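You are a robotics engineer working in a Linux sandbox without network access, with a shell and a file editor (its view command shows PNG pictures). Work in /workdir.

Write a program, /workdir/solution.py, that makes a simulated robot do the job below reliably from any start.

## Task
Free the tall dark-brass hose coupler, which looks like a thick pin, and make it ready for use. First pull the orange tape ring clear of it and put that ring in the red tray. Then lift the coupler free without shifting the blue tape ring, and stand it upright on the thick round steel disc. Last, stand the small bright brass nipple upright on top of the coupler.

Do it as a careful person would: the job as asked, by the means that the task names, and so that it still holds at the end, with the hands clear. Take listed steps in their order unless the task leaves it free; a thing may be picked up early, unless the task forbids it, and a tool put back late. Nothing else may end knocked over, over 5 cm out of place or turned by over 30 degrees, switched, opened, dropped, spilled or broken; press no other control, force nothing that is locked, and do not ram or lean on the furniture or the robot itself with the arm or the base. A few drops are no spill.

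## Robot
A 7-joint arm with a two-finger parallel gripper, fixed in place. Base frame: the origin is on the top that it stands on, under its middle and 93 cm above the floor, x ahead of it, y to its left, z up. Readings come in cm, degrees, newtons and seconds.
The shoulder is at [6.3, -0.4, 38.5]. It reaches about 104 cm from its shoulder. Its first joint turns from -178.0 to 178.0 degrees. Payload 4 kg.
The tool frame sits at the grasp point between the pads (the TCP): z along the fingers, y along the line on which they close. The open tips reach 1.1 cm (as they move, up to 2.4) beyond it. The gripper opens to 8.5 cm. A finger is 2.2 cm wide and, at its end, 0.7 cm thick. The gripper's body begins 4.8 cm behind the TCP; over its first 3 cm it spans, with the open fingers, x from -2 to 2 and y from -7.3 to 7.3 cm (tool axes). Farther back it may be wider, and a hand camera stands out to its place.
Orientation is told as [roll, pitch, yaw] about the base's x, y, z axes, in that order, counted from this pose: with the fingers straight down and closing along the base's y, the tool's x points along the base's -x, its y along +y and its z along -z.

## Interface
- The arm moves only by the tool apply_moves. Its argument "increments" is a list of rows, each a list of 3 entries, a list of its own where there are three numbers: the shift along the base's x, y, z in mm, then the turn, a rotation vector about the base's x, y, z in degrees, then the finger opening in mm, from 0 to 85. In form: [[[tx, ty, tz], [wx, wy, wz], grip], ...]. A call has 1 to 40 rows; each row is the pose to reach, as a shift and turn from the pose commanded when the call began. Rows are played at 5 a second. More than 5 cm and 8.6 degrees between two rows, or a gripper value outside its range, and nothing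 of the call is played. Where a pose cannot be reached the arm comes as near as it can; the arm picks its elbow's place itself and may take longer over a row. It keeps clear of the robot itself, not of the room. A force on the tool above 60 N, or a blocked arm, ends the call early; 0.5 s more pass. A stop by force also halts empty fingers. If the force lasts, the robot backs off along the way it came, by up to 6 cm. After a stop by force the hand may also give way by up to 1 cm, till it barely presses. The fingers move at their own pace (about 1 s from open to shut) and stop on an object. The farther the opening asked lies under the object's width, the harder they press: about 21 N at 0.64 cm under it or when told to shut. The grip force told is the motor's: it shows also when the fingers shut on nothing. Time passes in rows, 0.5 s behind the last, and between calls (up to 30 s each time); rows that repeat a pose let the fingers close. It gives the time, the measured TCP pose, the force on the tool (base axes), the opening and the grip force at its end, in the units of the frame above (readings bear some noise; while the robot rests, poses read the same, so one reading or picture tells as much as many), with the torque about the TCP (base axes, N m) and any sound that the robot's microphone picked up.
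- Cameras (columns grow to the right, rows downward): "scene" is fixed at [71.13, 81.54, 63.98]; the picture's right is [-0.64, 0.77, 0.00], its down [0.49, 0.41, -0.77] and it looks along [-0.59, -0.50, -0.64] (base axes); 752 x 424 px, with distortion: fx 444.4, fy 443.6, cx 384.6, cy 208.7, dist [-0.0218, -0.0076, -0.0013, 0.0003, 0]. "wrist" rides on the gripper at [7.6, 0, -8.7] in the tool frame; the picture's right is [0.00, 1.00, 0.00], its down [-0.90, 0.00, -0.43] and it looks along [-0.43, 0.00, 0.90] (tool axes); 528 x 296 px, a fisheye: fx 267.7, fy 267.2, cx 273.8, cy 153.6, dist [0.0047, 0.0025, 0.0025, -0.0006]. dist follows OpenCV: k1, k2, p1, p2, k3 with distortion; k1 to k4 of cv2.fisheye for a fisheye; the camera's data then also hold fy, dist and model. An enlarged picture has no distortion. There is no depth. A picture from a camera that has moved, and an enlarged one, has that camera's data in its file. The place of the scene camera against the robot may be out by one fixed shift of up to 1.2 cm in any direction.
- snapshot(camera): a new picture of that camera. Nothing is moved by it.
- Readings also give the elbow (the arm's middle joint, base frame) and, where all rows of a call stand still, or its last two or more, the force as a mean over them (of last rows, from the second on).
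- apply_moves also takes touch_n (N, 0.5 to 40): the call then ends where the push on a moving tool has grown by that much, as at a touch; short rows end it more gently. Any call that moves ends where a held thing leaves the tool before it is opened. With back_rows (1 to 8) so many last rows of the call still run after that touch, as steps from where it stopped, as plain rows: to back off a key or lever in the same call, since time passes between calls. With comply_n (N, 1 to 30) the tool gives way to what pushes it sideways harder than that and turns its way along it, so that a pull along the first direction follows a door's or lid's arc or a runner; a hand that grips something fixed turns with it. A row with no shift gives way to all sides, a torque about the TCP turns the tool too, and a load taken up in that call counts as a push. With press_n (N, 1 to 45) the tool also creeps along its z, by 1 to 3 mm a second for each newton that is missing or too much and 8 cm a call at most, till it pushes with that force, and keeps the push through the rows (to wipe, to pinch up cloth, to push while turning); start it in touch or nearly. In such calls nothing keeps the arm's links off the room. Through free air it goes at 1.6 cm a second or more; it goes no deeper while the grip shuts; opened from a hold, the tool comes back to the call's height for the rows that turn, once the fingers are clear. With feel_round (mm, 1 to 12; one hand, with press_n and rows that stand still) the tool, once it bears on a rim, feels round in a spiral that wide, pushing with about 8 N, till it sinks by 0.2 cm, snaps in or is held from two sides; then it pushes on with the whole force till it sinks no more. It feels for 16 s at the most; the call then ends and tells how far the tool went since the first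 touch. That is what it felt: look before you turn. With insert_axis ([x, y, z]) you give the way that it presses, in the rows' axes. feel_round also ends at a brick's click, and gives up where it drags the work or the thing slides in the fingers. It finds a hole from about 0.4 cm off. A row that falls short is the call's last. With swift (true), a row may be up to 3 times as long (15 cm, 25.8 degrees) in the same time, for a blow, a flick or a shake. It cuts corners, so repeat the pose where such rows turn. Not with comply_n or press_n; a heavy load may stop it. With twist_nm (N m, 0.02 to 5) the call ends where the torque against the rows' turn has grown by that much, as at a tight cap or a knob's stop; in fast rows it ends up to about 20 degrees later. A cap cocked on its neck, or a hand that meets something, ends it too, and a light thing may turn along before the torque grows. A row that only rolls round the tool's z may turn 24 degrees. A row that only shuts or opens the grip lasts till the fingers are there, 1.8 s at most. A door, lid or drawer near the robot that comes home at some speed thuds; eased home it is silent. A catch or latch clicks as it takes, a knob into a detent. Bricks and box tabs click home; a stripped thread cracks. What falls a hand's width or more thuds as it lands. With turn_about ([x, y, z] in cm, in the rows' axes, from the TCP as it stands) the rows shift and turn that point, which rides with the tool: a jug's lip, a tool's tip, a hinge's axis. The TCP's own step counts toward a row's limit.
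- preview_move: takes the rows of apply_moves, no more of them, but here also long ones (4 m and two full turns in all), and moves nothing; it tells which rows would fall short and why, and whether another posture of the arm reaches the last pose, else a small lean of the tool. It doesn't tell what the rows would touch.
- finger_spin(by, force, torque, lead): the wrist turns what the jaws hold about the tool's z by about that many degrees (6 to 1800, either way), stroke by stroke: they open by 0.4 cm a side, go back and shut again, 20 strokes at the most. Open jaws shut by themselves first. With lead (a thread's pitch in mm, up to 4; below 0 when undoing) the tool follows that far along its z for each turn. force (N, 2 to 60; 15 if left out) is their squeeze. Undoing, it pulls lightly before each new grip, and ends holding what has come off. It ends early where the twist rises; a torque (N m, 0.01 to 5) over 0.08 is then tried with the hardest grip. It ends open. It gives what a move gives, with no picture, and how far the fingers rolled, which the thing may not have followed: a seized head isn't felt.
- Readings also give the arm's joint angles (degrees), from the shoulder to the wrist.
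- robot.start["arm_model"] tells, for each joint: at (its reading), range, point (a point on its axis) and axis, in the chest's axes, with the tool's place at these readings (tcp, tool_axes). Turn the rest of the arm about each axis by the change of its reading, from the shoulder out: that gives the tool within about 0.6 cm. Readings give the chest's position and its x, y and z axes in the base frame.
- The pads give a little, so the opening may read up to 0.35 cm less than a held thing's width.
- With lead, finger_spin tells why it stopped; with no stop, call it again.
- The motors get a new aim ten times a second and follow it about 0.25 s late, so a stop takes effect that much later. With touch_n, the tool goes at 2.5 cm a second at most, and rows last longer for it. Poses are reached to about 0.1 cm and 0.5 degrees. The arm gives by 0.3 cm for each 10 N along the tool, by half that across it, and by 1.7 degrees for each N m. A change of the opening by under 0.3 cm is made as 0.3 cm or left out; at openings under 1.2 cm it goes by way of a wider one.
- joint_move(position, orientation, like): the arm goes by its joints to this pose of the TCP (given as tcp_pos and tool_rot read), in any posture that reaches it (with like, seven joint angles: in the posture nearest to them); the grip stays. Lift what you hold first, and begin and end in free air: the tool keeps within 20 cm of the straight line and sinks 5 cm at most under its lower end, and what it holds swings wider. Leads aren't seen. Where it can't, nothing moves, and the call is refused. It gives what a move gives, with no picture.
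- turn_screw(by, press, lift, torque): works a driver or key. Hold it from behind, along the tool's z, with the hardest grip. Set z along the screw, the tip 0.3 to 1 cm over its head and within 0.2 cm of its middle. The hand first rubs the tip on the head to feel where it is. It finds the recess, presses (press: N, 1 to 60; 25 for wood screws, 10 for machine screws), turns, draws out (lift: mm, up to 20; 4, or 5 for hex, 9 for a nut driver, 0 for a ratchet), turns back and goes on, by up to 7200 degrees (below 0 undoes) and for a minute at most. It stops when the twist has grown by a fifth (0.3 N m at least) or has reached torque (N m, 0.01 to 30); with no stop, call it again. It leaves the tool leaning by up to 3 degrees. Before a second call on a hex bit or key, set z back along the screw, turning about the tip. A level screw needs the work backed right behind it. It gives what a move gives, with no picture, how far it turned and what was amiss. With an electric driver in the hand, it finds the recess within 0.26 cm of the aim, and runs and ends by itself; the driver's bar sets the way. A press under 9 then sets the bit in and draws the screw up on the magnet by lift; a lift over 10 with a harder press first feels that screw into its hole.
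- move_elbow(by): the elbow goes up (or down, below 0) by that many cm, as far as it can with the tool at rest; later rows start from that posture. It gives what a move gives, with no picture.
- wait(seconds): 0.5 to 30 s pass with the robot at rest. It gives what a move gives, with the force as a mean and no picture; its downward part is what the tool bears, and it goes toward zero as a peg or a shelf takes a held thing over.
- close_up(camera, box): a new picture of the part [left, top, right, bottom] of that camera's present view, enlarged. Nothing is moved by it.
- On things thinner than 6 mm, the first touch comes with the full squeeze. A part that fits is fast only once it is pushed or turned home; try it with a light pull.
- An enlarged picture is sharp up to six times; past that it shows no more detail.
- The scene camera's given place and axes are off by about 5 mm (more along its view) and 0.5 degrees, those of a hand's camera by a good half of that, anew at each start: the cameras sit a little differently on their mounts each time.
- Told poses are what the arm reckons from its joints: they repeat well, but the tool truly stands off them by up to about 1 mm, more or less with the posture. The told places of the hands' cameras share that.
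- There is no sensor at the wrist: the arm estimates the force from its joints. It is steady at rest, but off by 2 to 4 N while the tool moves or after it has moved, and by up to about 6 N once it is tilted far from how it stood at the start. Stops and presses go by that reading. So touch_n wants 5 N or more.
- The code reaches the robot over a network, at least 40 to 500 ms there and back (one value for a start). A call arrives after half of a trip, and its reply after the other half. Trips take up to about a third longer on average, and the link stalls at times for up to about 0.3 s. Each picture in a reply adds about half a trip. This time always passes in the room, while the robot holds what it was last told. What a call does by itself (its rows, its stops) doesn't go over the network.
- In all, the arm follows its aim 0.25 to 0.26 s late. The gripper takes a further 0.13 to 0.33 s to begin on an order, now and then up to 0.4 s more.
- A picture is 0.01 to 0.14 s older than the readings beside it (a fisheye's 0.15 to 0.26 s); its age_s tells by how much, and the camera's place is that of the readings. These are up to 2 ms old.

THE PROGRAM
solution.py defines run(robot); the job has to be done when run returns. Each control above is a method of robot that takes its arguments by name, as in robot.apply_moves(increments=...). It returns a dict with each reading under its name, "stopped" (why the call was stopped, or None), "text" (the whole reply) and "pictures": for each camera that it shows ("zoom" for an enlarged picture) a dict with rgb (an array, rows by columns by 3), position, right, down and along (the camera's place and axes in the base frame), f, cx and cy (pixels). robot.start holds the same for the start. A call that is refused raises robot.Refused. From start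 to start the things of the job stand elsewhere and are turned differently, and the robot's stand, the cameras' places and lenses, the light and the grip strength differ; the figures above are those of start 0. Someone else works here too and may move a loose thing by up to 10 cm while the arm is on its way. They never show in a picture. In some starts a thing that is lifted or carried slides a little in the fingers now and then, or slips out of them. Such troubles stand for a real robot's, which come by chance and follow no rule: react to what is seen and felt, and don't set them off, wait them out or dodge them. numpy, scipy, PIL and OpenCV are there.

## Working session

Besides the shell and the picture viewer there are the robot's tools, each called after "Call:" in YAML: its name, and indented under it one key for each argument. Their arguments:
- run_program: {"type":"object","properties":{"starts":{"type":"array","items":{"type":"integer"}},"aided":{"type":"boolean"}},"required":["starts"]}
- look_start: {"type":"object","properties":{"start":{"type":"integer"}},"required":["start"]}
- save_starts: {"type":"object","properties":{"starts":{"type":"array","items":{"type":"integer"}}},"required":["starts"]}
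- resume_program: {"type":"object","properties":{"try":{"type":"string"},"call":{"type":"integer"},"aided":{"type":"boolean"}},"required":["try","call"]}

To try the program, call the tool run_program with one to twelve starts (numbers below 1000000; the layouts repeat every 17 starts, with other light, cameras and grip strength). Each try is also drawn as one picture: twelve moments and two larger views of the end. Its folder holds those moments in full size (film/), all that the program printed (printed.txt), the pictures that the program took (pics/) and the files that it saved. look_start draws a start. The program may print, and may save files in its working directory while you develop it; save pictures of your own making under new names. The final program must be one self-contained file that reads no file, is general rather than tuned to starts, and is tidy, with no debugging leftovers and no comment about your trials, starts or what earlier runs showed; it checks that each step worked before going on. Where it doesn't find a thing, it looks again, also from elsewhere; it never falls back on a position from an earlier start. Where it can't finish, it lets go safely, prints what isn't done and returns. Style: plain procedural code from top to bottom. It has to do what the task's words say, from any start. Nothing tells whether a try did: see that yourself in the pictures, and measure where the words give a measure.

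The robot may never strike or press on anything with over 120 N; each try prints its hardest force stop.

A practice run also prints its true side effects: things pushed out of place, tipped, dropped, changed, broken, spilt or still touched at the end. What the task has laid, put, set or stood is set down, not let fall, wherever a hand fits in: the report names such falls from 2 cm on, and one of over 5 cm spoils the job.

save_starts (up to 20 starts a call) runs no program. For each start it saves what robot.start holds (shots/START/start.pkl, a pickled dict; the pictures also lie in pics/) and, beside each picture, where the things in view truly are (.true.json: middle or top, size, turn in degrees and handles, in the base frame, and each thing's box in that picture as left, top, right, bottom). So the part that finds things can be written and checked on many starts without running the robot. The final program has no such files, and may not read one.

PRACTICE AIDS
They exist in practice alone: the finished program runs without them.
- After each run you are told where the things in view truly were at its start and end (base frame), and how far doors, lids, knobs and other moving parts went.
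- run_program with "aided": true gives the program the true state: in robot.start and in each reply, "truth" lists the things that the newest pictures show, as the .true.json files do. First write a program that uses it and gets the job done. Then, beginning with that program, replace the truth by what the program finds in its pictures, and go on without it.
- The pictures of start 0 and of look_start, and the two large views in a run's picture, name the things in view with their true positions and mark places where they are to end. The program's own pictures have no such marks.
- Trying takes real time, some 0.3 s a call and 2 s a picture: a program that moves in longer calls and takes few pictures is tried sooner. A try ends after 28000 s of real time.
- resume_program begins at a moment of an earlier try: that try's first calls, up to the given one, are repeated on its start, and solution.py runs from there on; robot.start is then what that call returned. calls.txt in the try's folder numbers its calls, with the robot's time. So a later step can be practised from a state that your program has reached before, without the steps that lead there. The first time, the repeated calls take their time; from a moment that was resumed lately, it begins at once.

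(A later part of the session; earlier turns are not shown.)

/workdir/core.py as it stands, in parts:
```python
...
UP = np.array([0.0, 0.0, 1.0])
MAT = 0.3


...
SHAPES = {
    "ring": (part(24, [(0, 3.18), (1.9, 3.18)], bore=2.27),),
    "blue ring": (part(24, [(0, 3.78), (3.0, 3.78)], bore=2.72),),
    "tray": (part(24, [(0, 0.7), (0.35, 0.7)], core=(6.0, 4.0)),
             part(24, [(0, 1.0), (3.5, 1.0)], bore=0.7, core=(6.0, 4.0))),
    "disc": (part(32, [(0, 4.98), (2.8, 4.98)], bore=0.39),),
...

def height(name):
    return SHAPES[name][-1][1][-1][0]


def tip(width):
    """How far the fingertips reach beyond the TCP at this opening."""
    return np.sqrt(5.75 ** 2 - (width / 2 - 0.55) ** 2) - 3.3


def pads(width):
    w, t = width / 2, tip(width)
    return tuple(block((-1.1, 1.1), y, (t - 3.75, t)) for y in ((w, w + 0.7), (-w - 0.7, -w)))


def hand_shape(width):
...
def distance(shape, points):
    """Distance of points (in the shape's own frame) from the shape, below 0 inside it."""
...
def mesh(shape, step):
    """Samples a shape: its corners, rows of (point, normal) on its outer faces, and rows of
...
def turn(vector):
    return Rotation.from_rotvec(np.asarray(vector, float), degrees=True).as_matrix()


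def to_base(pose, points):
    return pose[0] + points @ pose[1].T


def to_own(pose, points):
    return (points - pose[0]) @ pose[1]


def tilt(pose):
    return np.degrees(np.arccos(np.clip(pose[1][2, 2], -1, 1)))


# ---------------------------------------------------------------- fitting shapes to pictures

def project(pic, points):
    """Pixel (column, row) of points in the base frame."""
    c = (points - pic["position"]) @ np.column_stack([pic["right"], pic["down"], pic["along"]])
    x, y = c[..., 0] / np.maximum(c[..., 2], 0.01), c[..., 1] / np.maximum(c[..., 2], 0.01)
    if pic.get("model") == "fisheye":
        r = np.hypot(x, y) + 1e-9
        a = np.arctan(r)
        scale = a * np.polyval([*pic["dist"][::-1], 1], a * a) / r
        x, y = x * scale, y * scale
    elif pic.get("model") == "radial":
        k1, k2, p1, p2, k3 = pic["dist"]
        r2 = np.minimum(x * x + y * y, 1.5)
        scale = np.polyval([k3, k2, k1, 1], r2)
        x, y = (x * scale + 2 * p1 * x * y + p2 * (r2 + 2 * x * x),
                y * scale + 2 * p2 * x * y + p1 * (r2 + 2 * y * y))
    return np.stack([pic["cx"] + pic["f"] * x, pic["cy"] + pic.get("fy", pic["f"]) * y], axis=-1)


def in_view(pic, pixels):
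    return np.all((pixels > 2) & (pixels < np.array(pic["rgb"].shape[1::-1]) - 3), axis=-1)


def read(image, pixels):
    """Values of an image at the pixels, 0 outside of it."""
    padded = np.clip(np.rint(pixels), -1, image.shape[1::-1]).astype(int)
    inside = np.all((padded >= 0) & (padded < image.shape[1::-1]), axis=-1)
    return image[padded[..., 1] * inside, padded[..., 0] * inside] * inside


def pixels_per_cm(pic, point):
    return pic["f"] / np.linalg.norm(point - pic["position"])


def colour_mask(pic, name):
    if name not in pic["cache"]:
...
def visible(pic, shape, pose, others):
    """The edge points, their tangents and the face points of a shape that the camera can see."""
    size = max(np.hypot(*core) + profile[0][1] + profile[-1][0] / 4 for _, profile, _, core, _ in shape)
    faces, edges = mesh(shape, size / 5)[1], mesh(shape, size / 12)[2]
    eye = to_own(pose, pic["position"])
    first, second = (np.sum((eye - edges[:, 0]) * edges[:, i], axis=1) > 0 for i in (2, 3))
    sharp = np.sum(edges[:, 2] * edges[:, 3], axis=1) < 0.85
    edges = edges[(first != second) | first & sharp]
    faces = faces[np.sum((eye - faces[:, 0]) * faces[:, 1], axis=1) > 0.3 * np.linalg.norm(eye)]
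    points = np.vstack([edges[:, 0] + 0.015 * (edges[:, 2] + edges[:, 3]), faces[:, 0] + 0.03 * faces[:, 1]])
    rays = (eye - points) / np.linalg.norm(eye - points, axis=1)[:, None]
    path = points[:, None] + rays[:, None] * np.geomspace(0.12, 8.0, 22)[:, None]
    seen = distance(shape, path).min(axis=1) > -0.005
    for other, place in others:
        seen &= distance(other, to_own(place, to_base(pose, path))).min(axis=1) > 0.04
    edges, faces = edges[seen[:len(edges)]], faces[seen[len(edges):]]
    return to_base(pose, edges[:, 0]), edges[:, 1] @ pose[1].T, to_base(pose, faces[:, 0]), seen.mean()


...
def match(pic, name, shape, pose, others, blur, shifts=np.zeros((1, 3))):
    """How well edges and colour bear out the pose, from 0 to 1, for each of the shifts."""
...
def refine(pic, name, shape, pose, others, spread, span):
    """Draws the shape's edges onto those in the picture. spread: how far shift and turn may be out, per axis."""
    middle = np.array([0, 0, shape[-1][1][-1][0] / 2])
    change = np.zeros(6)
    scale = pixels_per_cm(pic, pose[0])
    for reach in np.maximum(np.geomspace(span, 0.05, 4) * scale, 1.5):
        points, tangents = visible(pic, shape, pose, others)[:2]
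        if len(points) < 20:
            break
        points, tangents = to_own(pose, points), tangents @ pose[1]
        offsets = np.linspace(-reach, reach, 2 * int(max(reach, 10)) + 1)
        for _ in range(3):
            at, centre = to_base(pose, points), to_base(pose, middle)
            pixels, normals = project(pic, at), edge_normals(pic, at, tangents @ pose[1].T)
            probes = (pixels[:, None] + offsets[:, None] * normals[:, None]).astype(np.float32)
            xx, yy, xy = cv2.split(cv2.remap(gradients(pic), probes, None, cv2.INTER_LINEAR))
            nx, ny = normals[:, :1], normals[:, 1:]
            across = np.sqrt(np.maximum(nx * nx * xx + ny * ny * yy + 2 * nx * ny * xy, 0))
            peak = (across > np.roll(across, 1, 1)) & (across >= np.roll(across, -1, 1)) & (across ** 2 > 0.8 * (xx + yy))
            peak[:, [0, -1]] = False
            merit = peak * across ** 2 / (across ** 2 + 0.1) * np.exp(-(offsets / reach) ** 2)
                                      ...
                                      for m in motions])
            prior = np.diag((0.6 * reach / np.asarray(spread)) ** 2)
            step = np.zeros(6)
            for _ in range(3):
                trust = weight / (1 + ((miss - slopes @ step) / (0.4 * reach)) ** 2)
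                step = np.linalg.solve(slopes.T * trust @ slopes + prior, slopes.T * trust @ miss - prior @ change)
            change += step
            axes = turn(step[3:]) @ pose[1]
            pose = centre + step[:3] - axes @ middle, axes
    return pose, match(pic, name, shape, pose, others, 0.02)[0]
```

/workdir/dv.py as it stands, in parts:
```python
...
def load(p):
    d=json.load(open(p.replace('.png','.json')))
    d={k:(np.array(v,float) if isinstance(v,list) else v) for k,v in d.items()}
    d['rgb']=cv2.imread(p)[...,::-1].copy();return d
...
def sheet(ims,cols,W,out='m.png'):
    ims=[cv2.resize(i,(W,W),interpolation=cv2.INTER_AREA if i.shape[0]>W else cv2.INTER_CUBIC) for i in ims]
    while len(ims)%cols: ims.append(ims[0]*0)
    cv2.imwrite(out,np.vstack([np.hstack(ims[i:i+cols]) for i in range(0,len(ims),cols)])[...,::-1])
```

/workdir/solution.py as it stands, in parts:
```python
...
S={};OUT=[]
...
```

```bash
cd /workdir && python3 - <<'E'
s=open('src/a_shapes.py').read()
s=s.replace("for y in ((w, w + 0.7), (-w - 0.7, -w)))","for y in ((w, w + 0.67), (-w - 0.67, -w)))")
s=s.replace('''def height(name):
    return SHAPES[name][-1][1][-1][0]
''','''def height(name):
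    return SHAPES[name][-1][1][-1][0]


def radius(name):
    return max(profile[0][1] + core[0] for _, profile, _, core, _ in SHAPES[name])


def size(name):
    return np.hypot(radius(name), height(name) / 2)
''')
s=s.replace('''def tilt(pose):
    return np.degrees(np.arccos(np.clip(pose[1][2, 2], -1, 1)))
''','''def tilt(pose):
    return np.degrees(np.arccos(np.clip(pose[1][2, 2], -1, 1)))


def middle(name, pose):
    return to_base(pose, UP * height(name) / 2)


def corners(name, pose):
    return to_base(pose, mesh(SHAPES[name], 1.0)[0])


def turned(name, pose, vector):
    """The pose after a turn about the thing's middle."""
    axes = turn(vector) @ pose[1]
    return middle(name, pose) - axes[:, 2] * height(name) / 2, axes


def resting(name, axes, spot):
    """The pose with the thing's middle over the spot and its lowest point level with it."""
    pose = np.zeros(3), axes
    return spot - (*middle(name, pose)[:2], corners(name, pose)[:, 2].min()), axes


def direction(heading):
    return np.array([np.cos(np.radians(heading)), np.sin(np.radians(heading)), 0.0])


def bearing(vector):
    return np.degrees(np.arctan2(vector[1], vector[0]))


def wrap(angle):
    return (angle + 180) % 360 - 180


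def grid(reach, step, axes=np.eye(3)[:2]):
    """Shifts along the given axes, in even steps, that fill a disc or a ball."""
    line = np.arange(-round(reach / step), round(reach / step) + 1) * step
    shifts = np.stack(np.meshgrid(*[line] * len(axes)), axis=-1).reshape(-1, len(axes))
    return shifts[np.linalg.norm(shifts, axis=1) <= reach + 1e-6] @ axes
''')
open('src/a_shapes.py','w').write(s)
s=open('src/b_vision.py').read()
s=s.replace('''    path = points[:, None] + rays[:, None] * np.geomspace(0.12, 8.0, 22)[:, None]
    seen = distance(shape, path).min(axis=1) > -0.005
    for other, place in others:
        seen &= distance(other, to_own(place, to_base(pose, path))).min(axis=1) > 0.04
''','''    steps = np.geomspace(0.12, np.clip(np.linalg.norm(eye - points, axis=1).min() - 3, 1, 14), 24)
    path = points[:, None] + rays[:, None] * steps[:, None]
    seen = distance(shape, path).min(axis=1) > -0.005
    for other, place in others:
        seen &= np.all(distance(other, to_own(place, to_base(pose, path))) > 0.03 * (1 + steps), axis=1)
''')
s=s.replace("size = max(np.hypot","extent = max(np.hypot").replace("mesh(shape, size / 5)[1], mesh(shape, size / 12)[2]","mesh(shape, extent / 5)[1], mesh(shape, extent / 12)[2]")
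s=s.replace("    middle = np.array([0, 0, shape[-1][1][-1][0] / 2])\n","    pivot = UP * shape[-1][1][-1][0] / 2\n").replace("to_base(pose, middle)","to_base(pose, pivot)").replace("axes @ middle, axes","axes @ pivot, axes")
open('src/b_vision.py','w').write(s)
E
cat > src/c_motion.py <<'E'
# ---------------------------------------------------------------- moving the hand

def tool_pose(stance):
    ahead, lean = direction(stance[3]), np.radians(stance[4])
    x, z = np.cos(lean) * ahead + np.sin(lean) * UP, np.sin(lean) * ahead - np.cos(lean) * UP
    return np.array(stance[:3], float), np.column_stack([x, np.cross(z, x), z])


def shifted(stance, shift):
    return stance + (*shift, 0, 0)


def backed_off(stance):
    return shifted(stance, -HOVER * tool_pose(stance)[1][:, 2])


def reachable(job, stance):
    wrist = to_base(tool_pose(stance), -WRIST * UP) - job["shoulder"]
    return 35 < np.linalg.norm(wrist) < ARM and abs(stance[3] - bearing(wrist)) < 168


def note(job, reading):
    """Takes in a reading: where the hand is, and where the thing in it is or was lost."""
    axes = Rotation.from_euler("xyz", reading["tool_rot"], degrees=True).as_matrix() * (-1, 1, -1)
    heading = job["stance"][3] + wrap(bearing(axes[:, 1]) + 90 - job["stance"][3])
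    job["stance"] = np.array([*reading["tcp_pos"], heading, np.degrees(np.arctan2(axes[2, 0], -axes[2, 2]))])
    job["tool"], job["width"] = (job["stance"][:3], axes), reading["grip_width"]
    if job["held"]:
        name, in_hand = job["held"]
        job["things"][name] = to_base(job["tool"], in_hand[0]), axes @ in_hand[1]
        if job["width"] < job["grip"] + 0.3 or "left the tool" in str(reading["stopped"]):
            job["held"] = None


def subdivide(start, stances, pace):
    path = [start]
    for stance in stances:
        change = stance - path[-1]
        count = int(np.ceil(max(np.linalg.norm(change[:3]) / pace, np.linalg.norm(change[3:]) / 7.5)))
        path += list(np.linspace(path[-1], stance, count + 1)[1:])
    return path[1:] + [stances[-1]]


def rows(job, stances):
    position, axes = job["tool"]
    return [[(10 * (p - position)).tolist(), Rotation.from_matrix(a @ axes.T).as_rotvec(degrees=True).tolist(),
             round(10 * job["grip"], 1)] for p, a in map(tool_pose, stances)]


def move(job, stances, touch=None, pace=3.0):
    """Goes through the stances. False where the hand was stopped, fell short or lost what it held."""
    path, held = subdivide(job["stance"], stances, pace), job["held"]
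    guard = {"touch_n": touch} if touch else {}
    for first in range(0, len(path), 22):
        reply = job["robot"].apply_moves(increments=rows(job, path[first:first + 22]), **guard)
        note(job, reply)
        if reply["stopped"] or held and not job["held"]:
            return False
    miss = stances[-1] - job["stance"]
    return np.linalg.norm(miss[:3]) < 0.4 and np.linalg.norm(miss[3:]) < 2.5


def set_grip(job, opening):
    job["grip"] = max(float(opening), 0.0)
    note(job, job["robot"].apply_moves(increments=[[[0, 0, 0], [0, 0, 0], round(10 * job["grip"], 1)]] * 4))


def arm_can_do(job, stances):
    path = [job["stance"]]
    for stance in stances:
        path += list(np.linspace(path[-1], stance, int(abs(stance[3] - path[-1][3]) / 80) + 2)[1:])
    return "short by" not in job["robot"].preview_move(increments=rows(job, path[1:]))["text"]


def surface(shape):
    outline, faces, _ = mesh(shape, 1.0)
    return np.vstack([outline, faces[:, 0]])


def hand_points(stance, width):
    points = to_base(tool_pose(stance), surface(hand_shape(round(width, 1))))
    return points[points[:, 2] < points[:, 2].min() + 15]


def gaps(job, points, left_out):
    """For each known thing, how near the points come to it."""
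    return np.array([distance(SHAPES[name], to_own(pose, points)).min(axis=-1)
                     for name, pose in job["things"].items() if name != left_out])


def in_clutter(job, points):
    """Which points may lie in something else: low, off the known things, and never seen before bare bench."""
    doubtful = points[..., 2] < CLUTTER
    for name, pose in job["things"].items():
        doubtful &= np.linalg.norm((points - middle(name, pose))[..., :2], axis=-1) > radius(name) + 1
    for pic in job["views"]:
        doubtful[doubtful] = ~read(colour_mask(pic, "bare"), project(pic, points[doubtful]))
    return doubtful


def safe_height(job, stance):
    """The height of the TCP from which upwards the hand and its load are clear of everything."""
    stance = shifted(stance, -stance[2] * UP)
    points, name = hand_points(stance, job["width"]), None
    floor, margin = (CARRY, 1.0) if job["held"] else (CLUTTER + 2, 2.5)
    if job["held"]:
        name, in_hand = job["held"]
        points = np.vstack([points, to_base(tool_pose(stance), to_base(in_hand, surface(SHAPES[name])))])
    levels = np.arange(floor, 16, 0.5) - points[:, 2].min()
    raised = points + levels[:, None, None] * UP
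    blocked = (gaps(job, raised, name) < margin).any(axis=0) | (in_clutter(job, raised).sum(axis=1) > 12)
    return max([levels[0], *(levels[blocked] + 0.5)])


def travel(job, target):
    """Goes up, across and down to the target. A load is carried no higher than it has to be."""
    change = target - job["stance"]
    spacing = 1.5 if job["held"] else 3.0
    path = np.linspace(job["stance"], target, int(max(np.hypot(*change[:2]) / spacing, np.hypot(*change[3:]) / 7)) + 2)
    needed = np.pad([safe_height(job, stance) for stance in path], 1, "edge")
    needed = np.max([needed[:-2], needed[1:-1], needed[2:]], axis=0)
    bound = [0, -1] if job["held"] else slice(None)
    needed[bound] = np.maximum(needed[bound], path[bound, 2])
    path[:, 2] = np.minimum(np.maximum.accumulate(needed), np.maximum.accumulate(needed[::-1])[::-1])
    if job["held"]:
        return move(job, [*path, target], GUARD)
    return move(job, list(path)) and move(job, [target], GUARD)


E
cat > src/d_look.py <<'E'
# ---------------------------------------------------------------- finding things

def camera_now(job, camera):
    """The camera's data for the pose that the hand has now."""
    view = dict(job["robot"].start["pictures"][camera])
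    if camera == "wrist":
        rotation = job["tool"][1] @ job["first tool"][1].T
        view.update({key: rotation @ view[key] for key in ("right", "down", "along")})
        view["position"] = to_base(job["tool"], to_own(job["first tool"], view["position"]))
    return view


def picture(job, camera, centre=None, reach=None):
    """A new picture: the whole view, or enlarged round a point. None where that point is out of view."""
    if centre is None:
        pic = job["robot"].snapshot(camera=camera)["pictures"][camera]
    else:
        view = camera_now(job, camera)
        pixel, half = project(view, centre), max(reach * pixels_per_cm(view, centre), 32)
        if not in_view(view, pixel):
            return None
        box = np.clip([pixel - half, pixel + half], 0, view["rgb"].shape[1::-1]).astype(int)
        pic = job["robot"].close_up(camera=camera, box=box.ravel().tolist())["pictures"]["zoom"]
    error = job["tool"][1] @ job["camera error"] if camera == "wrist" else 0
    return dict(pic, position=pic["position"] - error, cache={})


def calibrate(job):
    """Tells from the open pads how far the hand camera sits from its given place."""
    set_grip(job, 8.5)
    position, axes = job["tool"]
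    pic, shape, shifts = picture(job, "wrist", position, 5.8), pads(job["width"]), grid(1.0, 0.1, axes.T)
    best = shifts[match(pic, "pads", shape, job["tool"], [], 0.05, shifts).argmax()]
    pose, quality = refine(pic, "pads", shape, (position + best, axes), [], [0.5] * 3 + [0.01] * 3, 0.1)
    if quality > SURE:
        job["camera error"] = job["camera error"] + to_own(job["tool"], pose[0])
    return quality > SURE


def occluders(job, name):
    others = [(SHAPES[other], pose) for other, pose in job["things"].items() if other != name]
    return others + [(hand_shape(job["width"]), job["tool"])]


def best_fit(pic, name, poses, others, blur, shifts):
    scores = np.array([match(pic, name, SHAPES[name], pose, others, blur, shifts) for pose in poses])
    i, j = np.unravel_index(scores.argmax(), scores.shape)
    return (poses[i][0] + shifts[j], poses[i][1]), scores[i, j]


def measure(job, camera, name, pose, margin):
    """Fits the thing in an enlarged picture, within the margin of the pose. Gives the pose and its quality."""
    pic = picture(job, camera, middle(name, pose), size(name) + margin + 0.3)
    if pic is None:
        return pose, 0.0
    others, step = occluders(job, name), 0.07 + 0.02 * size(name)
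    spins = [turned(name, pose, pose[1][:, 2] * spin) for spin in SPINS[name][0]]
    pose = best_fit(pic, name, spins, others, 0.8 * step, grid(margin, step))[0]
    if tilt(pose) < 1:
        spread = [0.5, 0.5, 0.3 if camera == "wrist" else 0.01, 0.01, 0.01, 8.0]
    else:
        spread = [0.5] * 3 + [6.0] * 3
        for angle in (8, 8, 4):
            poses = [turned(name, pose, vector) for vector in grid(angle, angle, np.eye(3))]
            pose = best_fit(pic, name, poses, others, 0.8 * step, grid(0.5, step, np.eye(3)))[0]
    return refine(pic, name, SHAPES[name], pose, others, spread, 2.5 * step)


def blobs(job, pic, name, spots, count):
    """The spots where the picture has most of the thing's colour, with least of it round about."""
    mask = colour_mask(pic, name).astype(np.uint8)
    for piece in hand_shape(job["width"])[2:]:
        outline = to_base(job["tool"], mesh((piece,), 10.0)[0])
        if np.min((outline - pic["position"]) @ pic["along"]) > 1:
            cv2.fillConvexPoly(mask, cv2.convexHull(project(pic, outline).astype(np.int32)), 0)
    spots = spots[in_view(pic, project(pic, spots))]
    total, pixels = cv2.integral(mask), project(pic, spots)
    half = 0.8 * size(name) * pic["f"] / np.linalg.norm(spots - pic["position"], axis=1)[:, None]
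    shares = []
    for extent in (half, 2 * half):
        (x0, y0), (x1, y1) = (np.clip(pixels + sign * extent, 0, mask.shape[::-1]).astype(int).T for sign in (-1, 1))
        shares.append((total[y1, x1] - total[y0, x1] - total[y1, x0] + total[y0, x0]) / ((x1 - x0) * (y1 - y0) + 1))
    merit, chosen = shares[0] - 0.8 * shares[1], []
    while len(chosen) < count and len(merit) and merit.max() > 0.08:
        chosen.append(spots[merit.argmax()])
        merit[np.linalg.norm(spots - chosen[-1], axis=1) < size(name)] = 0
    return chosen


def guesses(job, pic, name, fallen):
    """Likely poses of the thing in a whole picture, the best first: upright, or in the ways it can fall."""
    known, step, lift = job["things"], size(name) / 9, UP * (radius(name) if fallen else height(name) / 2)
    centre, reach = (known[name][0], 35) if name in known else (job["shoulder"], 110)
    areas = [(np.array([*centre[:2], MAT / 2]), reach, 5 if fallen else 14)]
    areas += [(known[other][0] + UP * height(other), radius(other) + 2, 2) for other in SUPPORTS[name]
              if other in known and tilt(known[other]) < 10]
    if fallen:
        rests = [turn(UP * yaw) @ turn([slant, 0, 0]) for slant in FALLS[name] for yaw in range(0, 360, 20)]
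    else:
        rests = [turn(UP * spin) for spin in SPINS[name][1]]
    others, found = occluders(job, name)[:-1], []
    for origin, reach, count in areas:
        for spot in blobs(job, pic, name, origin + lift + grid(reach, 3 * step), count):
            poses = [resting(name, axes, spot - lift) for axes in rests]
            found.append(best_fit(pic, name, poses, others, 0.8 * step, grid(0.8 * size(name), step)))
    return [pose for pose, score in sorted(found, key=lambda item: -item[1])[:3] if score > 0.15]


def accept(job, name, pose, quality):
    if quality > SURE:
        job["things"][name] = pose
    return quality > SURE


def search(job, camera, pic, name):
    """Searches a whole picture for the thing, and confirms a find in an enlarged one."""
    for fallen in (False, True) if name in FALLS and name in job["things"] else (False,):
        for guess in guesses(job, pic, name, fallen):
            if accept(job, name, *measure(job, camera, name, guess, 1.0)):
                return True
    return False


def track(job, name, margin=2.5):
    """Measures the thing with the hand camera near its last known place."""
    return accept(job, name, *measure(job, "wrist", name, job["things"][name], margin))


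def look_at(job, point, swing=0):
    """Brings the hand camera over the point and keeps its picture."""
    heading = bearing(point - job["shoulder"]) + swing
    for lean in (25, 35, 45, 55):
        setback = 6 + 30 * np.tan(np.radians(lean - 25))
        stance = np.array([*(point - setback * direction(heading))[:2], LOOK, heading, lean])
        if reachable(job, stance):
            if not travel(job, stance):
                return False
            note(job, job["robot"].wait(seconds=0.5))
            job["views"].append(picture(job, "wrist"))
            return True
    return False


def find(job, name):
    """Finds the thing with the hand camera: where it was, where the scene camera shows it, or round about."""
    known = job["things"]
    for swing in (0, 50, -50):
        if swing or name not in known:
            search(job, "scene", picture(job, "scene"), name)
        if name in known and look_at(job, known[name][0], swing):
            if track(job, name) or search(job, "wrist", job["views"][-1], name):
                return True
    view = camera_now(job, "scene")
    aim = view["position"] - view["along"] * view["position"][2] / view["along"][2]
    centre = np.mean([pose[0] for pose in known.values()] or [aim], axis=0)
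    for swing in (0, -22, 22):
        for reach in (52, 74):
            if look_at(job, job["shoulder"] + reach * direction(bearing(centre - job["shoulder"]) + swing)):
                if search(job, "wrist", job["views"][-1], name):
                    return True
    return False


E
cat > src/e_plan.py <<'E'
# ---------------------------------------------------------------- choosing grips

def awkwardness(job, name, stance, width, opening):
    """How close the hand comes to anything at this stance and on its way there. Infinite where it can't be."""
    if not (reachable(job, stance) and reachable(job, backed_off(stance))):
        return np.inf
    points = np.vstack([hand_points(stance, width), hand_points(stance, opening),
                        hand_points(backed_off(stance), opening)])
    room = np.append(gaps(job, points, name), points[:, 2].min())
    if room.min() < 0.15:
        return np.inf
    return 2 * np.sum(np.maximum(1.5 - room, 0) ** 2) + np.sum(CLUTTER - points[in_clutter(job, points), 2]) / 40


def upright_lean(in_hand):
    """The lean of the hand at which the thing in it stands upright."""
    return np.degrees(np.arctan2(in_hand[1][0, 2], -in_hand[1][2, 2]))


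def goal_spot(job, goal):
    return job["things"][goal][0] + UP * (TRAY_FLOOR if goal == "tray" else height(goal))


def placing(name, grasp, heading, lean, spot):
    """The stance in which the held thing rests on the spot."""
    axes = tool_pose([0, 0, 0, heading, lean])[1]
    foot = resting(name, axes @ grasp["in hand"][1], spot)[0]
    return np.array([*(foot - axes @ grasp["in hand"][0]), heading, lean])


def plan_place(job, name, grasp, lean, spot, present):
    """The best stance to set the thing on the spot, with its cost, for a hand that now has the present heading."""
    outward, best = bearing(spot - job["shoulder"]), (np.inf, None)
    headings = outward + np.arange(-150, 151, 10)
    for bias, heading in sorted(zip(np.abs(headings - present) / 90 + np.abs(headings - outward) / 150, headings)):
        stance = placing(name, grasp, heading, lean, spot)
        if lean != upright_lean(grasp["in hand"]):
            bias += 2 + 2 * (tool_pose(stance)[1] @ grasp["in hand"][1][:, 2]) @ direction(outward - 130)
        if bias < best[0]:
            cost = bias + awkwardness(job, name, stance, grasp["width"], grasp["opening"])
            best = min(best, (cost, stance), key=lambda item: item[0])
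    return best


def taking(name, pose, grasp, heading, lean):
    """The stance in which the grasp takes the thing, and the pose that the thing then has in the hand."""
    axes = tool_pose([0, 0, 0, heading, lean])[1]
    x, _, z = pose[1][:, 2] @ axes
    if grasp["ends"]:
        along, aside = height(name) / 2, -0.015 * lean
    else:
        along, aside = grasp["above"] + 1.1 * abs(x) - grasp["depth"] * z, 0.0
    position = to_base(pose, along * UP) - axes @ (aside, grasp["beside"], tip(grasp["width"]) - grasp["depth"])
    return np.array([*position, heading, lean]), (to_own((position, axes), pose[0]), axes.T @ pose[1])


def grasps(job, name):
    """All ways to take the thing as it stands or lies."""
    pose = job["things"][name]
    outward = bearing(pose[0] - job["shoulder"])
    for grip in GRIPS[name]:
        if not grip["tilts"][0] <= tilt(pose) <= grip["tilts"][1]:
            continue
        sides = bearing(pose[1][:, 2]) - outward + 90 * grip["ends"] + np.array([0, 180])
        for swing in np.arange(-150, 151, 15) if tilt(pose) < 8 else wrap(sides):
            for lean in range(-35, 61, 5):
                for depth in (1.0, 0.6, 0.3):
                    grasp = dict(grip, depth=depth, bias=grip["bias"] + abs(swing) / 90 + 4 * (1 - depth))
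                    grasp["stance"], grasp["in hand"] = taking(name, pose, grasp, outward + swing, lean)
                    if reachable(job, grasp["stance"]):
                        yield grasp


def free_spots(job, name):
    """Places on the bare mat with room for the thing, the roomiest first."""
    pic, spots = job["views"][-1], job["things"][name][0] * (1, 1, 0) + MAT * UP + grid(35, 1.0)
    spots = spots[np.abs(np.linalg.norm((spots - job["shoulder"])[:, :2], axis=1) - 56) < 12]
    around = spots[:, None] + grid(size(name) + 3, 0.7)
    bare = np.any([read(colour_mask(view, "mat"), project(view, around)) for view in job["views"][-3:]], axis=0)
    nearness = size(name) + 3.5 - np.linalg.norm(around[0] - spots[0], axis=1)
    merit = -(~bare * nearness ** 2).mean(axis=1) - 0.002 * np.linalg.norm(spots - job["things"][name][0], axis=1)
    merit[gaps(job, spots[:, None] + UP, name).min(axis=0) < size(name) + 1] = -np.inf
    chosen = []
    while len(chosen) < 3 and merit.max() > -1.5:
        chosen.append(spots[merit.argmax()])
        merit[np.linalg.norm(spots - chosen[-1], axis=1) < 3] = -np.inf
    return chosen


def plan_pick(job, name, spot, upright):
    """The best grasp with which the thing can also be set on the spot: upright, or else lying as it does."""
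    pose, options, best = job["things"][name], [], []
    for grasp in grasps(job, name):
        lean = upright_lean(grasp["in hand"]) if upright else grasp["stance"][4]
        if not (upright and grasp["ends"]) and -45 <= lean <= 92:
            options.append((grasp["bias"] + abs(lean - (LEANS[name] if upright else 20)) / 12, lean, grasp))
    for bias, lean, grasp in sorted(options, key=lambda option: option[0]):
        if best and bias > best[0][0]:
            break
        stance = grasp["stance"]
        if distance(SHAPES[name], to_own(pose, hand_points(stance, grasp["opening"]))).min() < 0.3:
            continue
        cost = bias + awkwardness(job, name, stance, grasp["width"], grasp["opening"])
        if np.isfinite(cost) and not (best and cost > best[0][0]):
            more, final = plan_place(job, name, grasp, lean, spot, stance[3])
            if final is not None:
                best = sorted([*best, (cost + more, grasp, final)], key=lambda item: item[0])
    for _, grasp, final in best[:6]:
        stance = grasp["stance"]
        if arm_can_do(job, [backed_off(stance), stance, shifted(stance, 6 * UP), shifted(final, 3 * UP), final]):
            return grasp
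    return None


E
cat > src/f_job.py <<'E'
# ---------------------------------------------------------------- the job

def let_go(job, opening):
    job["held"] = None
    set_grip(job, opening)
    move(job, [backed_off(job["stance"])], GUARD)
    note(job, job["robot"].wait(seconds=0.5))


def pick(job, name, grasp):
    """Takes the thing, after a last look at it from close by."""
    planned = middle(name, job["things"][name])
    set_grip(job, grasp["opening"])
    if not travel(job, backed_off(grasp["stance"])):
        return False
    note(job, job["robot"].wait(seconds=0.5))
    if not track(job, name, 1.2) or np.linalg.norm(middle(name, job["things"][name]) - planned) > 1.2:
        return False
    pose, (heading, lean) = job["things"][name], grasp["stance"][3:]
    if tilt(pose) >= 8:
        heading += wrap(2 * (bearing(pose[1][:, 2]) + 90 * grasp["ends"] - heading)) / 2
    stance = taking(name, pose, grasp, heading, lean)[0]
    if not move(job, [backed_off(stance), stance], 9, pace=0.5):
        if np.linalg.norm(job["stance"][:3] - stance[:3]) > 0.5:
            let_go(job, grasp["opening"])
            return False
        move(job, [shifted(job["stance"], 0.2 * UP)])
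    set_grip(job, grasp["width"] - 1.2)
    if not -0.8 < job["width"] - grasp["width"] < 1.1:
        let_go(job, grasp["opening"])
        return False
    centred = to_own(job["tool"], middle(name, pose)) * (1, 0, 1) + (0, grasp["beside"], 0)
    axes = job["tool"][1].T @ pose[1]
    grasp["in hand"] = centred - axes[:, 2] * height(name) / 2, axes
    job["held"] = name, grasp["in hand"]
    job["done"].discard(name)
    return True


def check_hold(job, grasp):
    """Measures how the thing sits in the fingers, as it may have slid."""
    name, (position, axes) = job["held"][0], job["tool"]
    pose = job["things"][name]
    pic, others = picture(job, "wrist", middle(name, pose), size(name) + 0.8), occluders(job, name)
    if pic is None:
        return
    shifts = grid(0.9, 0.1, axes.T[[0, 2]])
    for vectors in (np.outer(SPINS[name][0], pose[1][:, 2]), np.outer(range(-18, 19, 6), axes[:, 1])):
        pose = best_fit(pic, name, [turned(name, pose, vector) for vector in vectors], others, 0.08, shifts)[0]
    pose, quality = refine(pic, name, SHAPES[name], pose, others, [0.3] * 3 + [3.0] * 3, 0.2)
    if accept(job, name, pose, quality):
        grasp["in hand"] = to_own(job["tool"], pose[0]), axes.T @ pose[1]
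        job["held"] = name, grasp["in hand"]


def lower(job, stance):
    """Lowers the held thing until it bears on something. True where that is at the height of the stance."""
    if not move(job, [shifted(stance, 1.0 * UP)], GUARD):
        return False
    for _ in range(4):
        before = job["stance"][2]
        if move(job, [shifted(stance, -0.8 * UP)], 6, pace=0.2):
            return False
        if job["stance"][2] - stance[2] < 0.35 or not job["held"] or before - job["stance"][2] < 0.1:
            return job["stance"][2] - stance[2] < 0.9
    return False


def place(job, grasp, goal):
    """Carries the held thing to its goal, looks at both again from close by, and sets it down upright."""
    name = job["held"][0]
    for _ in range(5):
        spot = goal_spot(job, goal)
        stance = plan_place(job, name, grasp, upright_lean(grasp["in hand"]), spot, job["stance"][3])[1]
        if stance is None:
            return False
        waiting = shifted(stance, -3.5 * direction(stance[3]))
        waiting[2] = max(stance[2] + 1.5, safe_height(job, waiting), safe_height(job, stance))
        if travel(job, waiting):
            note(job, job["robot"].wait(seconds=0.5))
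            if not (track(job, goal) or find(job, goal)) or tilt(job["things"][goal]) > 10:
                return False
            if job["held"] and np.linalg.norm(goal_spot(job, goal) - spot) < 1.5 and near(job, waiting):
                check_hold(job, grasp)
                stance = placing(name, grasp, stance[3], upright_lean(grasp["in hand"]), goal_spot(job, goal))
                above = np.array([*stance[:2], max(waiting[2], stance[2] + 1.0), *stance[3:]])
                if move(job, [above], GUARD) and lower(job, stance):
                    let_go(job, grasp["opening"])
                    return True
        if not job["held"]:
            return False
    return False


def near(job, stance):
    return np.linalg.norm(job["stance"][:3] - stance[:3]) < 1.0


def put_aside(job, grasp):
    """Sets the held thing down on a free part of the mat, or else back where it was taken from."""
    name, lean = job["held"][0], grasp["stance"][4]
    options = [plan_place(job, name, grasp, lean, spot, job["stance"][3]) for spot in free_spots(job, name)]
    for stance in [stance for _, stance in options if stance is not None] + [grasp["stance"]]:
        if job["held"] and travel(job, shifted(stance, UP)) and lower(job, stance):
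            break
    else:
        if job["held"]:
            move(job, [shifted(job["stance"], -corners(name, job["things"][name])[:, 2].min() * UP)], 6, pace=0.3)
    let_go(job, grasp["opening"])


def in_place(job, name, goal):
    known = job["things"]
    if name not in known or goal not in known:
        return False
    offset = to_own((goal_spot(job, goal), known[goal][1]), known[name][0])
    return tilt(known[name]) < 10 and np.all(np.abs(offset) < TOLERANCES[name])


def transfer(job, name, goal):
    """One attempt at a step. A thing that can't be stood upright from where it lies is first laid nearer."""
    if not (find(job, goal) and find(job, name)) or tilt(job["things"][goal]) > 10:
        return
    grasp = plan_pick(job, name, goal_spot(job, goal), True)
    direct = grasp is not None
    if not direct:
        spots = free_spots(job, name)
        grasp = plan_pick(job, name, spots[0], False) if spots else None
    if grasp is None or not pick(job, name, grasp):
        return
    if direct and place(job, grasp, goal):
        if (track(job, name, 1.0) or find(job, name)) and in_place(job, name, goal):
            job["done"].add(name)
    elif job["held"]:
        put_aside(job, grasp)
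    else:
        let_go(job, grasp["opening"])


def undone(job):
    return [(name, goal) for name, goal in STEPS if not (name in job["done"] and in_place(job, name, goal))]


def inspect(job):
    """Looks once more at all that was set down."""
    for names in (("coupler", "nipple", "disc"), ("ring", "tray")):
        looking = look_at(job, job["things"][names[0]][0])
        for name in names:
            if not (looking and track(job, name)):
                find(job, name)


def run(robot):
    start = robot.start
    shoulder = np.array(start["chest position"]) + start["arm_model"]["point"][1] @ np.array(start["chest axes"])
    heading = bearing(start["tcp_pos"] - shoulder) + start["joint angles"][6]
    job = {"robot": robot, "shoulder": shoulder, "stance": np.array([0, 0, 0, heading, 0]), "grip": 8.5,
           "held": None, "things": {}, "views": [], "done": set(), "camera error": np.zeros(3)}
    note(job, start)
    job["first tool"] = job["tool"]
    calibrated = calibrate(job)
    scene = picture(job, "scene")
    for name in ("blue ring", "ring", "coupler", "tray", "disc", "nipple"):
        search(job, "scene", scene, name)
    if find(job, "blue ring"):
        calibrated or calibrate(job)
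        if "coupler" in job["things"]:
            track(job, "coupler")
    for _ in range(ATTEMPTS):
        if not undone(job):
            inspect(job)
        if not undone(job):
            break
        transfer(job, *undone(job)[0])
    move(job, [shifted(job["stance"], max(LOOK + 5 - job["stance"][2], 0) * UP)], GUARD)
    for name, goal in undone(job):
        print(f"Not done: the {name} is not set down on the {goal}.")
E
python3 - <<'E'
s=open('/workdir/src/a_shapes.py').read()
s=s.replace('''MAT = 0.3
''','''MAT = 0.3           # thickness of the mat on the bench
TRAY_FLOOR = 0.35
WRIST = 30.95       # from the middle of the wrist to the TCP
ARM = 70.5          # from the shoulder to the middle of the wrist, with the elbow still a little bent
HOVER = 5.0         # how far short of a grasp the hand stops to look
LOOK = 20.0         # height of the TCP for an overview
CARRY = 4.3         # least height of a load on its way
CLUTTER = 8.3       # height up to which other things may stand on the bench
GUARD = 14          # push in newtons that ends a move near things
SURE = 0.45         # quality from which a fit counts
ATTEMPTS = 16

STEPS = (("ring", "tray"), ("coupler", "disc"), ("nipple", "coupler"))
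TOLERANCES = {"ring": (4.0, 2.2, 1.0), "coupler": (2.0, 2.0, 1.0), "nipple": (0.5, 0.5, 1.0)}
LEANS = {"ring": 0, "coupler": 35, "nipple": 35}
SUPPORTS = {"ring": ("blue ring", "disc"), "coupler": ("blue ring", "disc"), "nipple": ("blue ring", "disc", "coupler"),
            "blue ring": (), "tray": (), "disc": ()}
FALLS = {"ring": (20, 45), "coupler": (30, 65, 90), "nipple": (90, 105)}
SPINS = {"ring": ([0], [0]), "blue ring": ([0], [0]), "disc": ([0], [0]), "tray": (range(-6, 7, 3), range(0, 180, 10)),
         "coupler": (range(-30, 30, 10), (0, 20, 40)), "nipple": (range(-30, 30, 10), (0, 20, 40))}


def grip(tilts, width, opening, above=0.0, beside=0.0, ends=False, bias=0.0):
    """A way to hold a thing: the pads end this far above its foot, and its axis lies beside their middle."""
    return dict(tilts=tilts, width=width, opening=opening, above=above, beside=beside, ends=ends, bias=bias)


GRIPS = {
    "ring": [grip((0, 100), 6.4, 8.5, above=0.45),
             grip((0, 100), 0.9, 2.6, above=0.45, beside=2.72, bias=4),
             grip((0, 100), 0.9, 2.6, above=0.45, beside=-2.72, bias=4)],
    "coupler": [grip((0, 50), 2.4, 4.6, above=5.2), grip((50, 130), 3.0, 5.2, above=2.6),
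                grip((75, 115), 7.0, 8.5, ends=True, bias=2)],
    "nipple": [grip((0, 130), 1.4, 3.4, above=0.97), grip((75, 115), 3.0, 5.0, ends=True, bias=2)],
}
''')
open('/workdir/src/a_shapes.py','w').write(s)
E
cat > mk.sh <<'E'
#!/bin/bash
cd /workdir; cat src/a_shapes.py src/b_vision.py src/c_motion.py src/d_look.py src/e_plan.py src/f_job.py > core.py
if [ -n "$1" ]; then cat core.py "$@" > solution.py; else cp core.py solution.py; fi
E
chmod +x mk.sh; cat src/[a-f]_*.py > core.py; python3 -c "import core"; wc -l core.py
cat > t6.py <<'E'
from dv import *
import time,sys
N={'ring':'orange insul','blue ring':'blue insul','tray':'red sorting','disc':'flange','coupler':'coupler','nipple':'nipple'}
class Rb: pass
def mkjob(i):
    st=pickle.load(open(f'shots/{i}/start.pkl','rb'));rb=Rb();rb.start=st
    sh=np.array(st['chest position'])+st['arm_model']['point'][1]@np.array(st['chest axes'])
    job={"robot": rb, "shoulder": sh, "stance": np.array([0, 0, 0, K.bearing(st['tcp_pos']-sh)+st['joint angles'][6], 0]), "grip": 8.5,
           "held": None, "things": {}, "views": [], "done": set(), "camera error": np.zeros(3)}
    K.note(job,st);job['first tool']=job['tool']
    T=json.load(open(f'shots/{i}/pics/000_scene.true.json'))['things']
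    truth={n:[t for t in T if k in t['name']][0] for n,k in N.items()}
    return job,{n:(np.array([*t['centre'][:2],t['foot_top_z'][0]]),K.turn(K.UP*t['yaw'])) for n,t in truth.items()}
if __name__=='__main__':
  bf=K.best_fit;S=[]
  def bf2(*a):
    r=bf(*a);S.append(r[1]);return r
  K.best_fit=bf2
  for i in range(17):
    job,T=mkjob(i);pic=dict(job['robot'].start['pictures']['scene'],cache={});out=f'{i:2d} ';t0=time.time()
    for n in ("blue ring", "ring", "coupler", "tray", "disc", "nipple"):
        S.clear();G=K.guesses(job,pic,n,False);e=[np.linalg.norm(g[0]-T[n][0]) for g in G];sc=sorted(S)[::-1]+[0,0]
        k=[j for j in range(len(e)) if e[j]<3]
        if k: job['things'][n]=G[k[0]]
        out+=f'{n[:4]} '+(f'#{k[0]} {e[k[0]]:.1f}' if k else 'MISS  ')+f' {sc[0]:.2f}/{sc[1]:.2f} | '
    print(out,round(time.time()-t0,1))
E
python3 t6.py
```

```text
953 core.py
 0 blue #0 1.7 0.56/0.56 | ring #0 1.6 0.67/0.35 | coup MISS   0.27/0.27 | tray #0 1.3 0.67/0.66 | disc #0 0.9 0.72/0.31 | nipp MISS   0.28/0.26 |  3.3
 1 blue #0 1.5 0.52/0.34 | ring #1 1.4 0.82/0.70 | coup MISS   0.36/0.33 | tray #0 1.4 0.62/0.62 | disc #0 1.5 0.61/0.36 | nipp MISS   0.30/0.22 |  3.8
 2 blue #0 1.2 0.59/0.33 | ring #0 1.1 0.75/0.42 | coup MISS   0.34/0.30 | tray #0 1.5 0.68/0.50 | disc #0 1.3 0.73/0.64 | nipp MISS   0.31/0.30 |  3.0
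 3 blue #0 0.5 0.57/0.19 | ring #1 0.6 0.85/0.70 | coup MISS   0.29/0.28 | tray #0 0.5 0.66/0.54 | disc #0 0.3 0.71/0.44 | nipp #0 1.1 0.44/0.23 |  3.6
 4 blue #0 1.3 0.47/0.37 | ring #1 1.0 0.78/0.63 | coup MISS   0.27/0.26 | tray #0 1.3 0.54/0.51 | disc #0 0.6 0.56/0.43 | nipp #0 0.5 0.37/0.23 |  3.9
 5 blue #0 1.8 0.51/0.34 | ring #1 1.5 0.74/0.65 | coup MISS   0.27/0.24 | tray #0 1.5 0.60/0.52 | disc #0 1.5 0.59/0.32 | nipp #0 2.4 0.35/0.20 |  3.6
 6 blue #0 3.0 0.54/0.51 | ring #1 2.3 0.74/0.65 | coup MISS   0.31/0.27 | tray #0 2.1 0.62/0.57 | disc #0 2.0 0.64/0.37 | nipp MISS   0.24/0.24 |  3.4
 7 blue #0 1.0 0.62/0.09 | ring #0 1.3 0.76/0.31 | coup MISS   0.32/0.29 | tray #0 0.9 0.69/0.68 | disc #0 1.0 0.74/0.51 | nipp MISS   0.36/0.17 |  2.9
 8 blue #0 1.7 0.61/0.48 | ring #1 1.7 0.88/0.75 | coup MISS   0.33/0.23 | tray #0 1.4 0.64/0.53 | disc #0 1.3 0.72/0.39 | nipp MISS   0.36/0.23 |  3.1
 9 blue #0 0.7 0.56/0.51 | ring #1 0.6 0.82/0.73 | coup #0 0.6 0.26/0.22 | tray #0 0.4 0.65/0.46 | disc #0 0.7 0.66/0.42 | nipp MISS   0.50/0.29 |  3.4
10 blue #0 1.0 0.55/0.51 | ring #0 1.0 0.60/0.39 | coup MISS   0.33/0.30 | tray #0 0.7 0.68/0.63 | disc #0 1.0 0.70/0.42 | nipp MISS   0.24/0.19 |  3.3
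11 blue #0 1.6 0.53/0.45 | ring #0 1.3 0.61/0.43 | coup MISS   0.24/0.24 | tray #0 1.6 0.64/0.60 | disc #0 1.1 0.69/0.40 | nipp MISS   0.33/0.20 |  3.3
12 blue #0 1.0 0.58/0.57 | ring #1 1.0 0.86/0.73 | coup #1 0.9 0.31/0.26 | tray #0 1.5 0.63/0.63 | disc #0 1.0 0.67/0.50 | nipp MISS   0.36/0.25 |  3.7
13 blue #0 1.6 0.48/0.25 | ring #0 1.1 0.72/0.30 | coup MISS   0.53/0.37 | tray #0 0.6 0.71/0.62 | disc MISS   0.41/0.36 | nipp MISS   0.23/0.22 |  2.9
14 blue #0 1.1 0.50/0.42 | ring #1 0.8 0.76/0.66 | coup MISS   0.29/0.28 | tray #0 1.0 0.57/0.53 | disc #0 1.2 0.62/0.29 | nipp #1 2.5 0.35/0.34 |  3.5
15 blue #0 0.3 0.54/0.20 | ring #0 0.3 0.73/0.43 | coup MISS   0.32/0.29 | tray #0 1.3 0.66/0.50 | disc MISS   0.32/0.31 | nipp MISS   0.24/0.23 |  2.6
16 blue #0 1.5 0.58/0.27 | ring #1 1.2 0.85/0.73 | coup #0 1.3 0.36/0.33 | tray #0 1.2 0.71/0.66 | disc #0 1.4 0.67/0.31 | nipp #0 1.3 0.45/0.26 |  3.8
```

```bash
cd /workdir && cat > t7.py <<'E'
from t6 import *
name=sys.argv[1];r=int(sys.argv[2]);ims=[]
for i in range(17):
    job,T=mkjob(i);pic=dict(job['robot'].start['pictures']['scene'],cache={})
    c=K.project(pic,K.middle(name,T[name]))
    a=cv2.getRectSubPix(pic['rgb'],(2*r,2*r),tuple(map(float,c)));m=cv2.getRectSubPix(K.colour_mask(pic,name).astype(np.uint8)*255,(2*r,2*r),tuple(map(float,c)))
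    ims+=[a,np.dstack([m]*3)]
    job['things']={n:T[n] for n in T if n!=name}
    sc=K.best_fit(pic,name,[T[name]],[],0.8*K.size(name)/9,K.grid(3,.15))
    print(i,c.round(),round(K.pixels_per_cm(pic,T[name][0]),1),round(sc[1],2),(sc[0][0]-T[name][0]).round(1),end=' | ')
    sp=K.blobs(job,pic,name,np.array([6,0,.15+K.height(name)/2])+K.grid(110,K.size(name)/3),40)
    print([j for j,s in enumerate(sp) if np.linalg.norm((s-sc[0][0])[:2])<K.size(name)],len(sp))
sheet(ims,10,150)
E
python3 t7.py nipple 20; cp m.png m1.png; python3 t7.py disc 60
```

```text
0 [475. 375.] 6.0 0.34 [-0.6 -0.5  0. ] | [] 40
1 [587. 298.] 5.7 0.3 [-1. -1.  0.] | [14] 40
2 [420. 377.] 5.1 0.49 [0.3 1.  0. ] | [] 40
3 [523. 371.] 5.6 0.4 [ 0.8 -0.8  0. ] | [20] 40
4 [565. 318.] 6.4 0.32 [ 0.1 -1.   0. ] | [2, 17] 40
5 [570. 325.] 6.6 0.32 [-0.6 -2.1  0. ] | [7] 40
6 [512. 323.] 5.0 0.27 [-2.   0.8  0. ] | [31] 40
7 [427. 373.] 4.9 0.56 [ 0.3 -0.8  0. ] | [] 40
8 [462. 371.] 5.3 0.53 [-0.6 -0.3  0. ] | [] 40
9 [562. 352.] 6.2 0.39 [ 0.6 -0.9  0. ] | [13] 40
10 [495. 374.] 5.6 0.42 [0.1 0.5 0. ] | [24] 40
11 [414. 335.] 6.3 0.35 [-0.3 -0.5  0. ] | [] 40
12 [543. 369.] 5.7 0.36 [-0.5  0.   0. ] | [26] 40
13 [298. 156.] 4.0 0.36 [-1.8 -1.2  0. ] | [] 40
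14 [554. 287.] 5.3 0.28 [ 0.2 -1.5  0. ] | [3, 15] 40
15 [322. 378.] 5.7 0.42 [0.9 1.  0. ] | [] 40
16 [492. 343.] 6.5 0.44 [1.2 0.3 0. ] | [9, 28] 40
0 [475. 329.] 5.6 0.72 [-0.9 -0.5  0. ] | [0] 40
1 [528. 299.] 5.9 0.62 [-1.2 -0.3  0. ] | [0, 22] 40
2 [417. 309.] 4.8 0.72 [0.1 1.2 0. ] | [0] 40
3 [463. 291.] 5.2 0.71 [ 0.4 -0.3  0. ] | [1] 40
4 [546. 284.] 6.1 0.55 [-0.3  0.2  0. ] | [3] 40
5 [535. 289.] 6.2 0.58 [-0.8 -1.2  0. ] | [1] 40
6 [466. 299.] 4.8 0.65 [-1.8  0.8  0. ] | [1] 40
7 [426. 300.] 4.6 0.75 [ 0.  -0.8  0. ] | [1] 40
8 [438. 301.] 5.0 0.72 [-1.1 -0.2  0. ] | [1] 40
9 [504. 324.] 6.2 0.66 [ 0.3 -0.5  0. ] | [0] 40
10 [479. 283.] 5.0 0.72 [-0.6  0.6  0. ] | [1] 40
11 [489. 345.] 6.3 0.7 [-0.8 -0.3  0. ] | [4] 40
12 [455. 281.] 5.4 0.68 [-0.6  0.3  0. ] | [0] 40
13 [311. 205.] 4.4 0.64 [-1.2 -0.9  0. ] | [25] 40
14 [455. 288.] 5.6 0.62 [ 0.3 -1.2  0. ] | [9] 40
15 [377. 339.] 5.5 0.7 [0.6 0.9 0. ] | [21] 40
16 [541. 286.] 6.0 0.66 [1.1 0.9 0. ] | [2] 40
```

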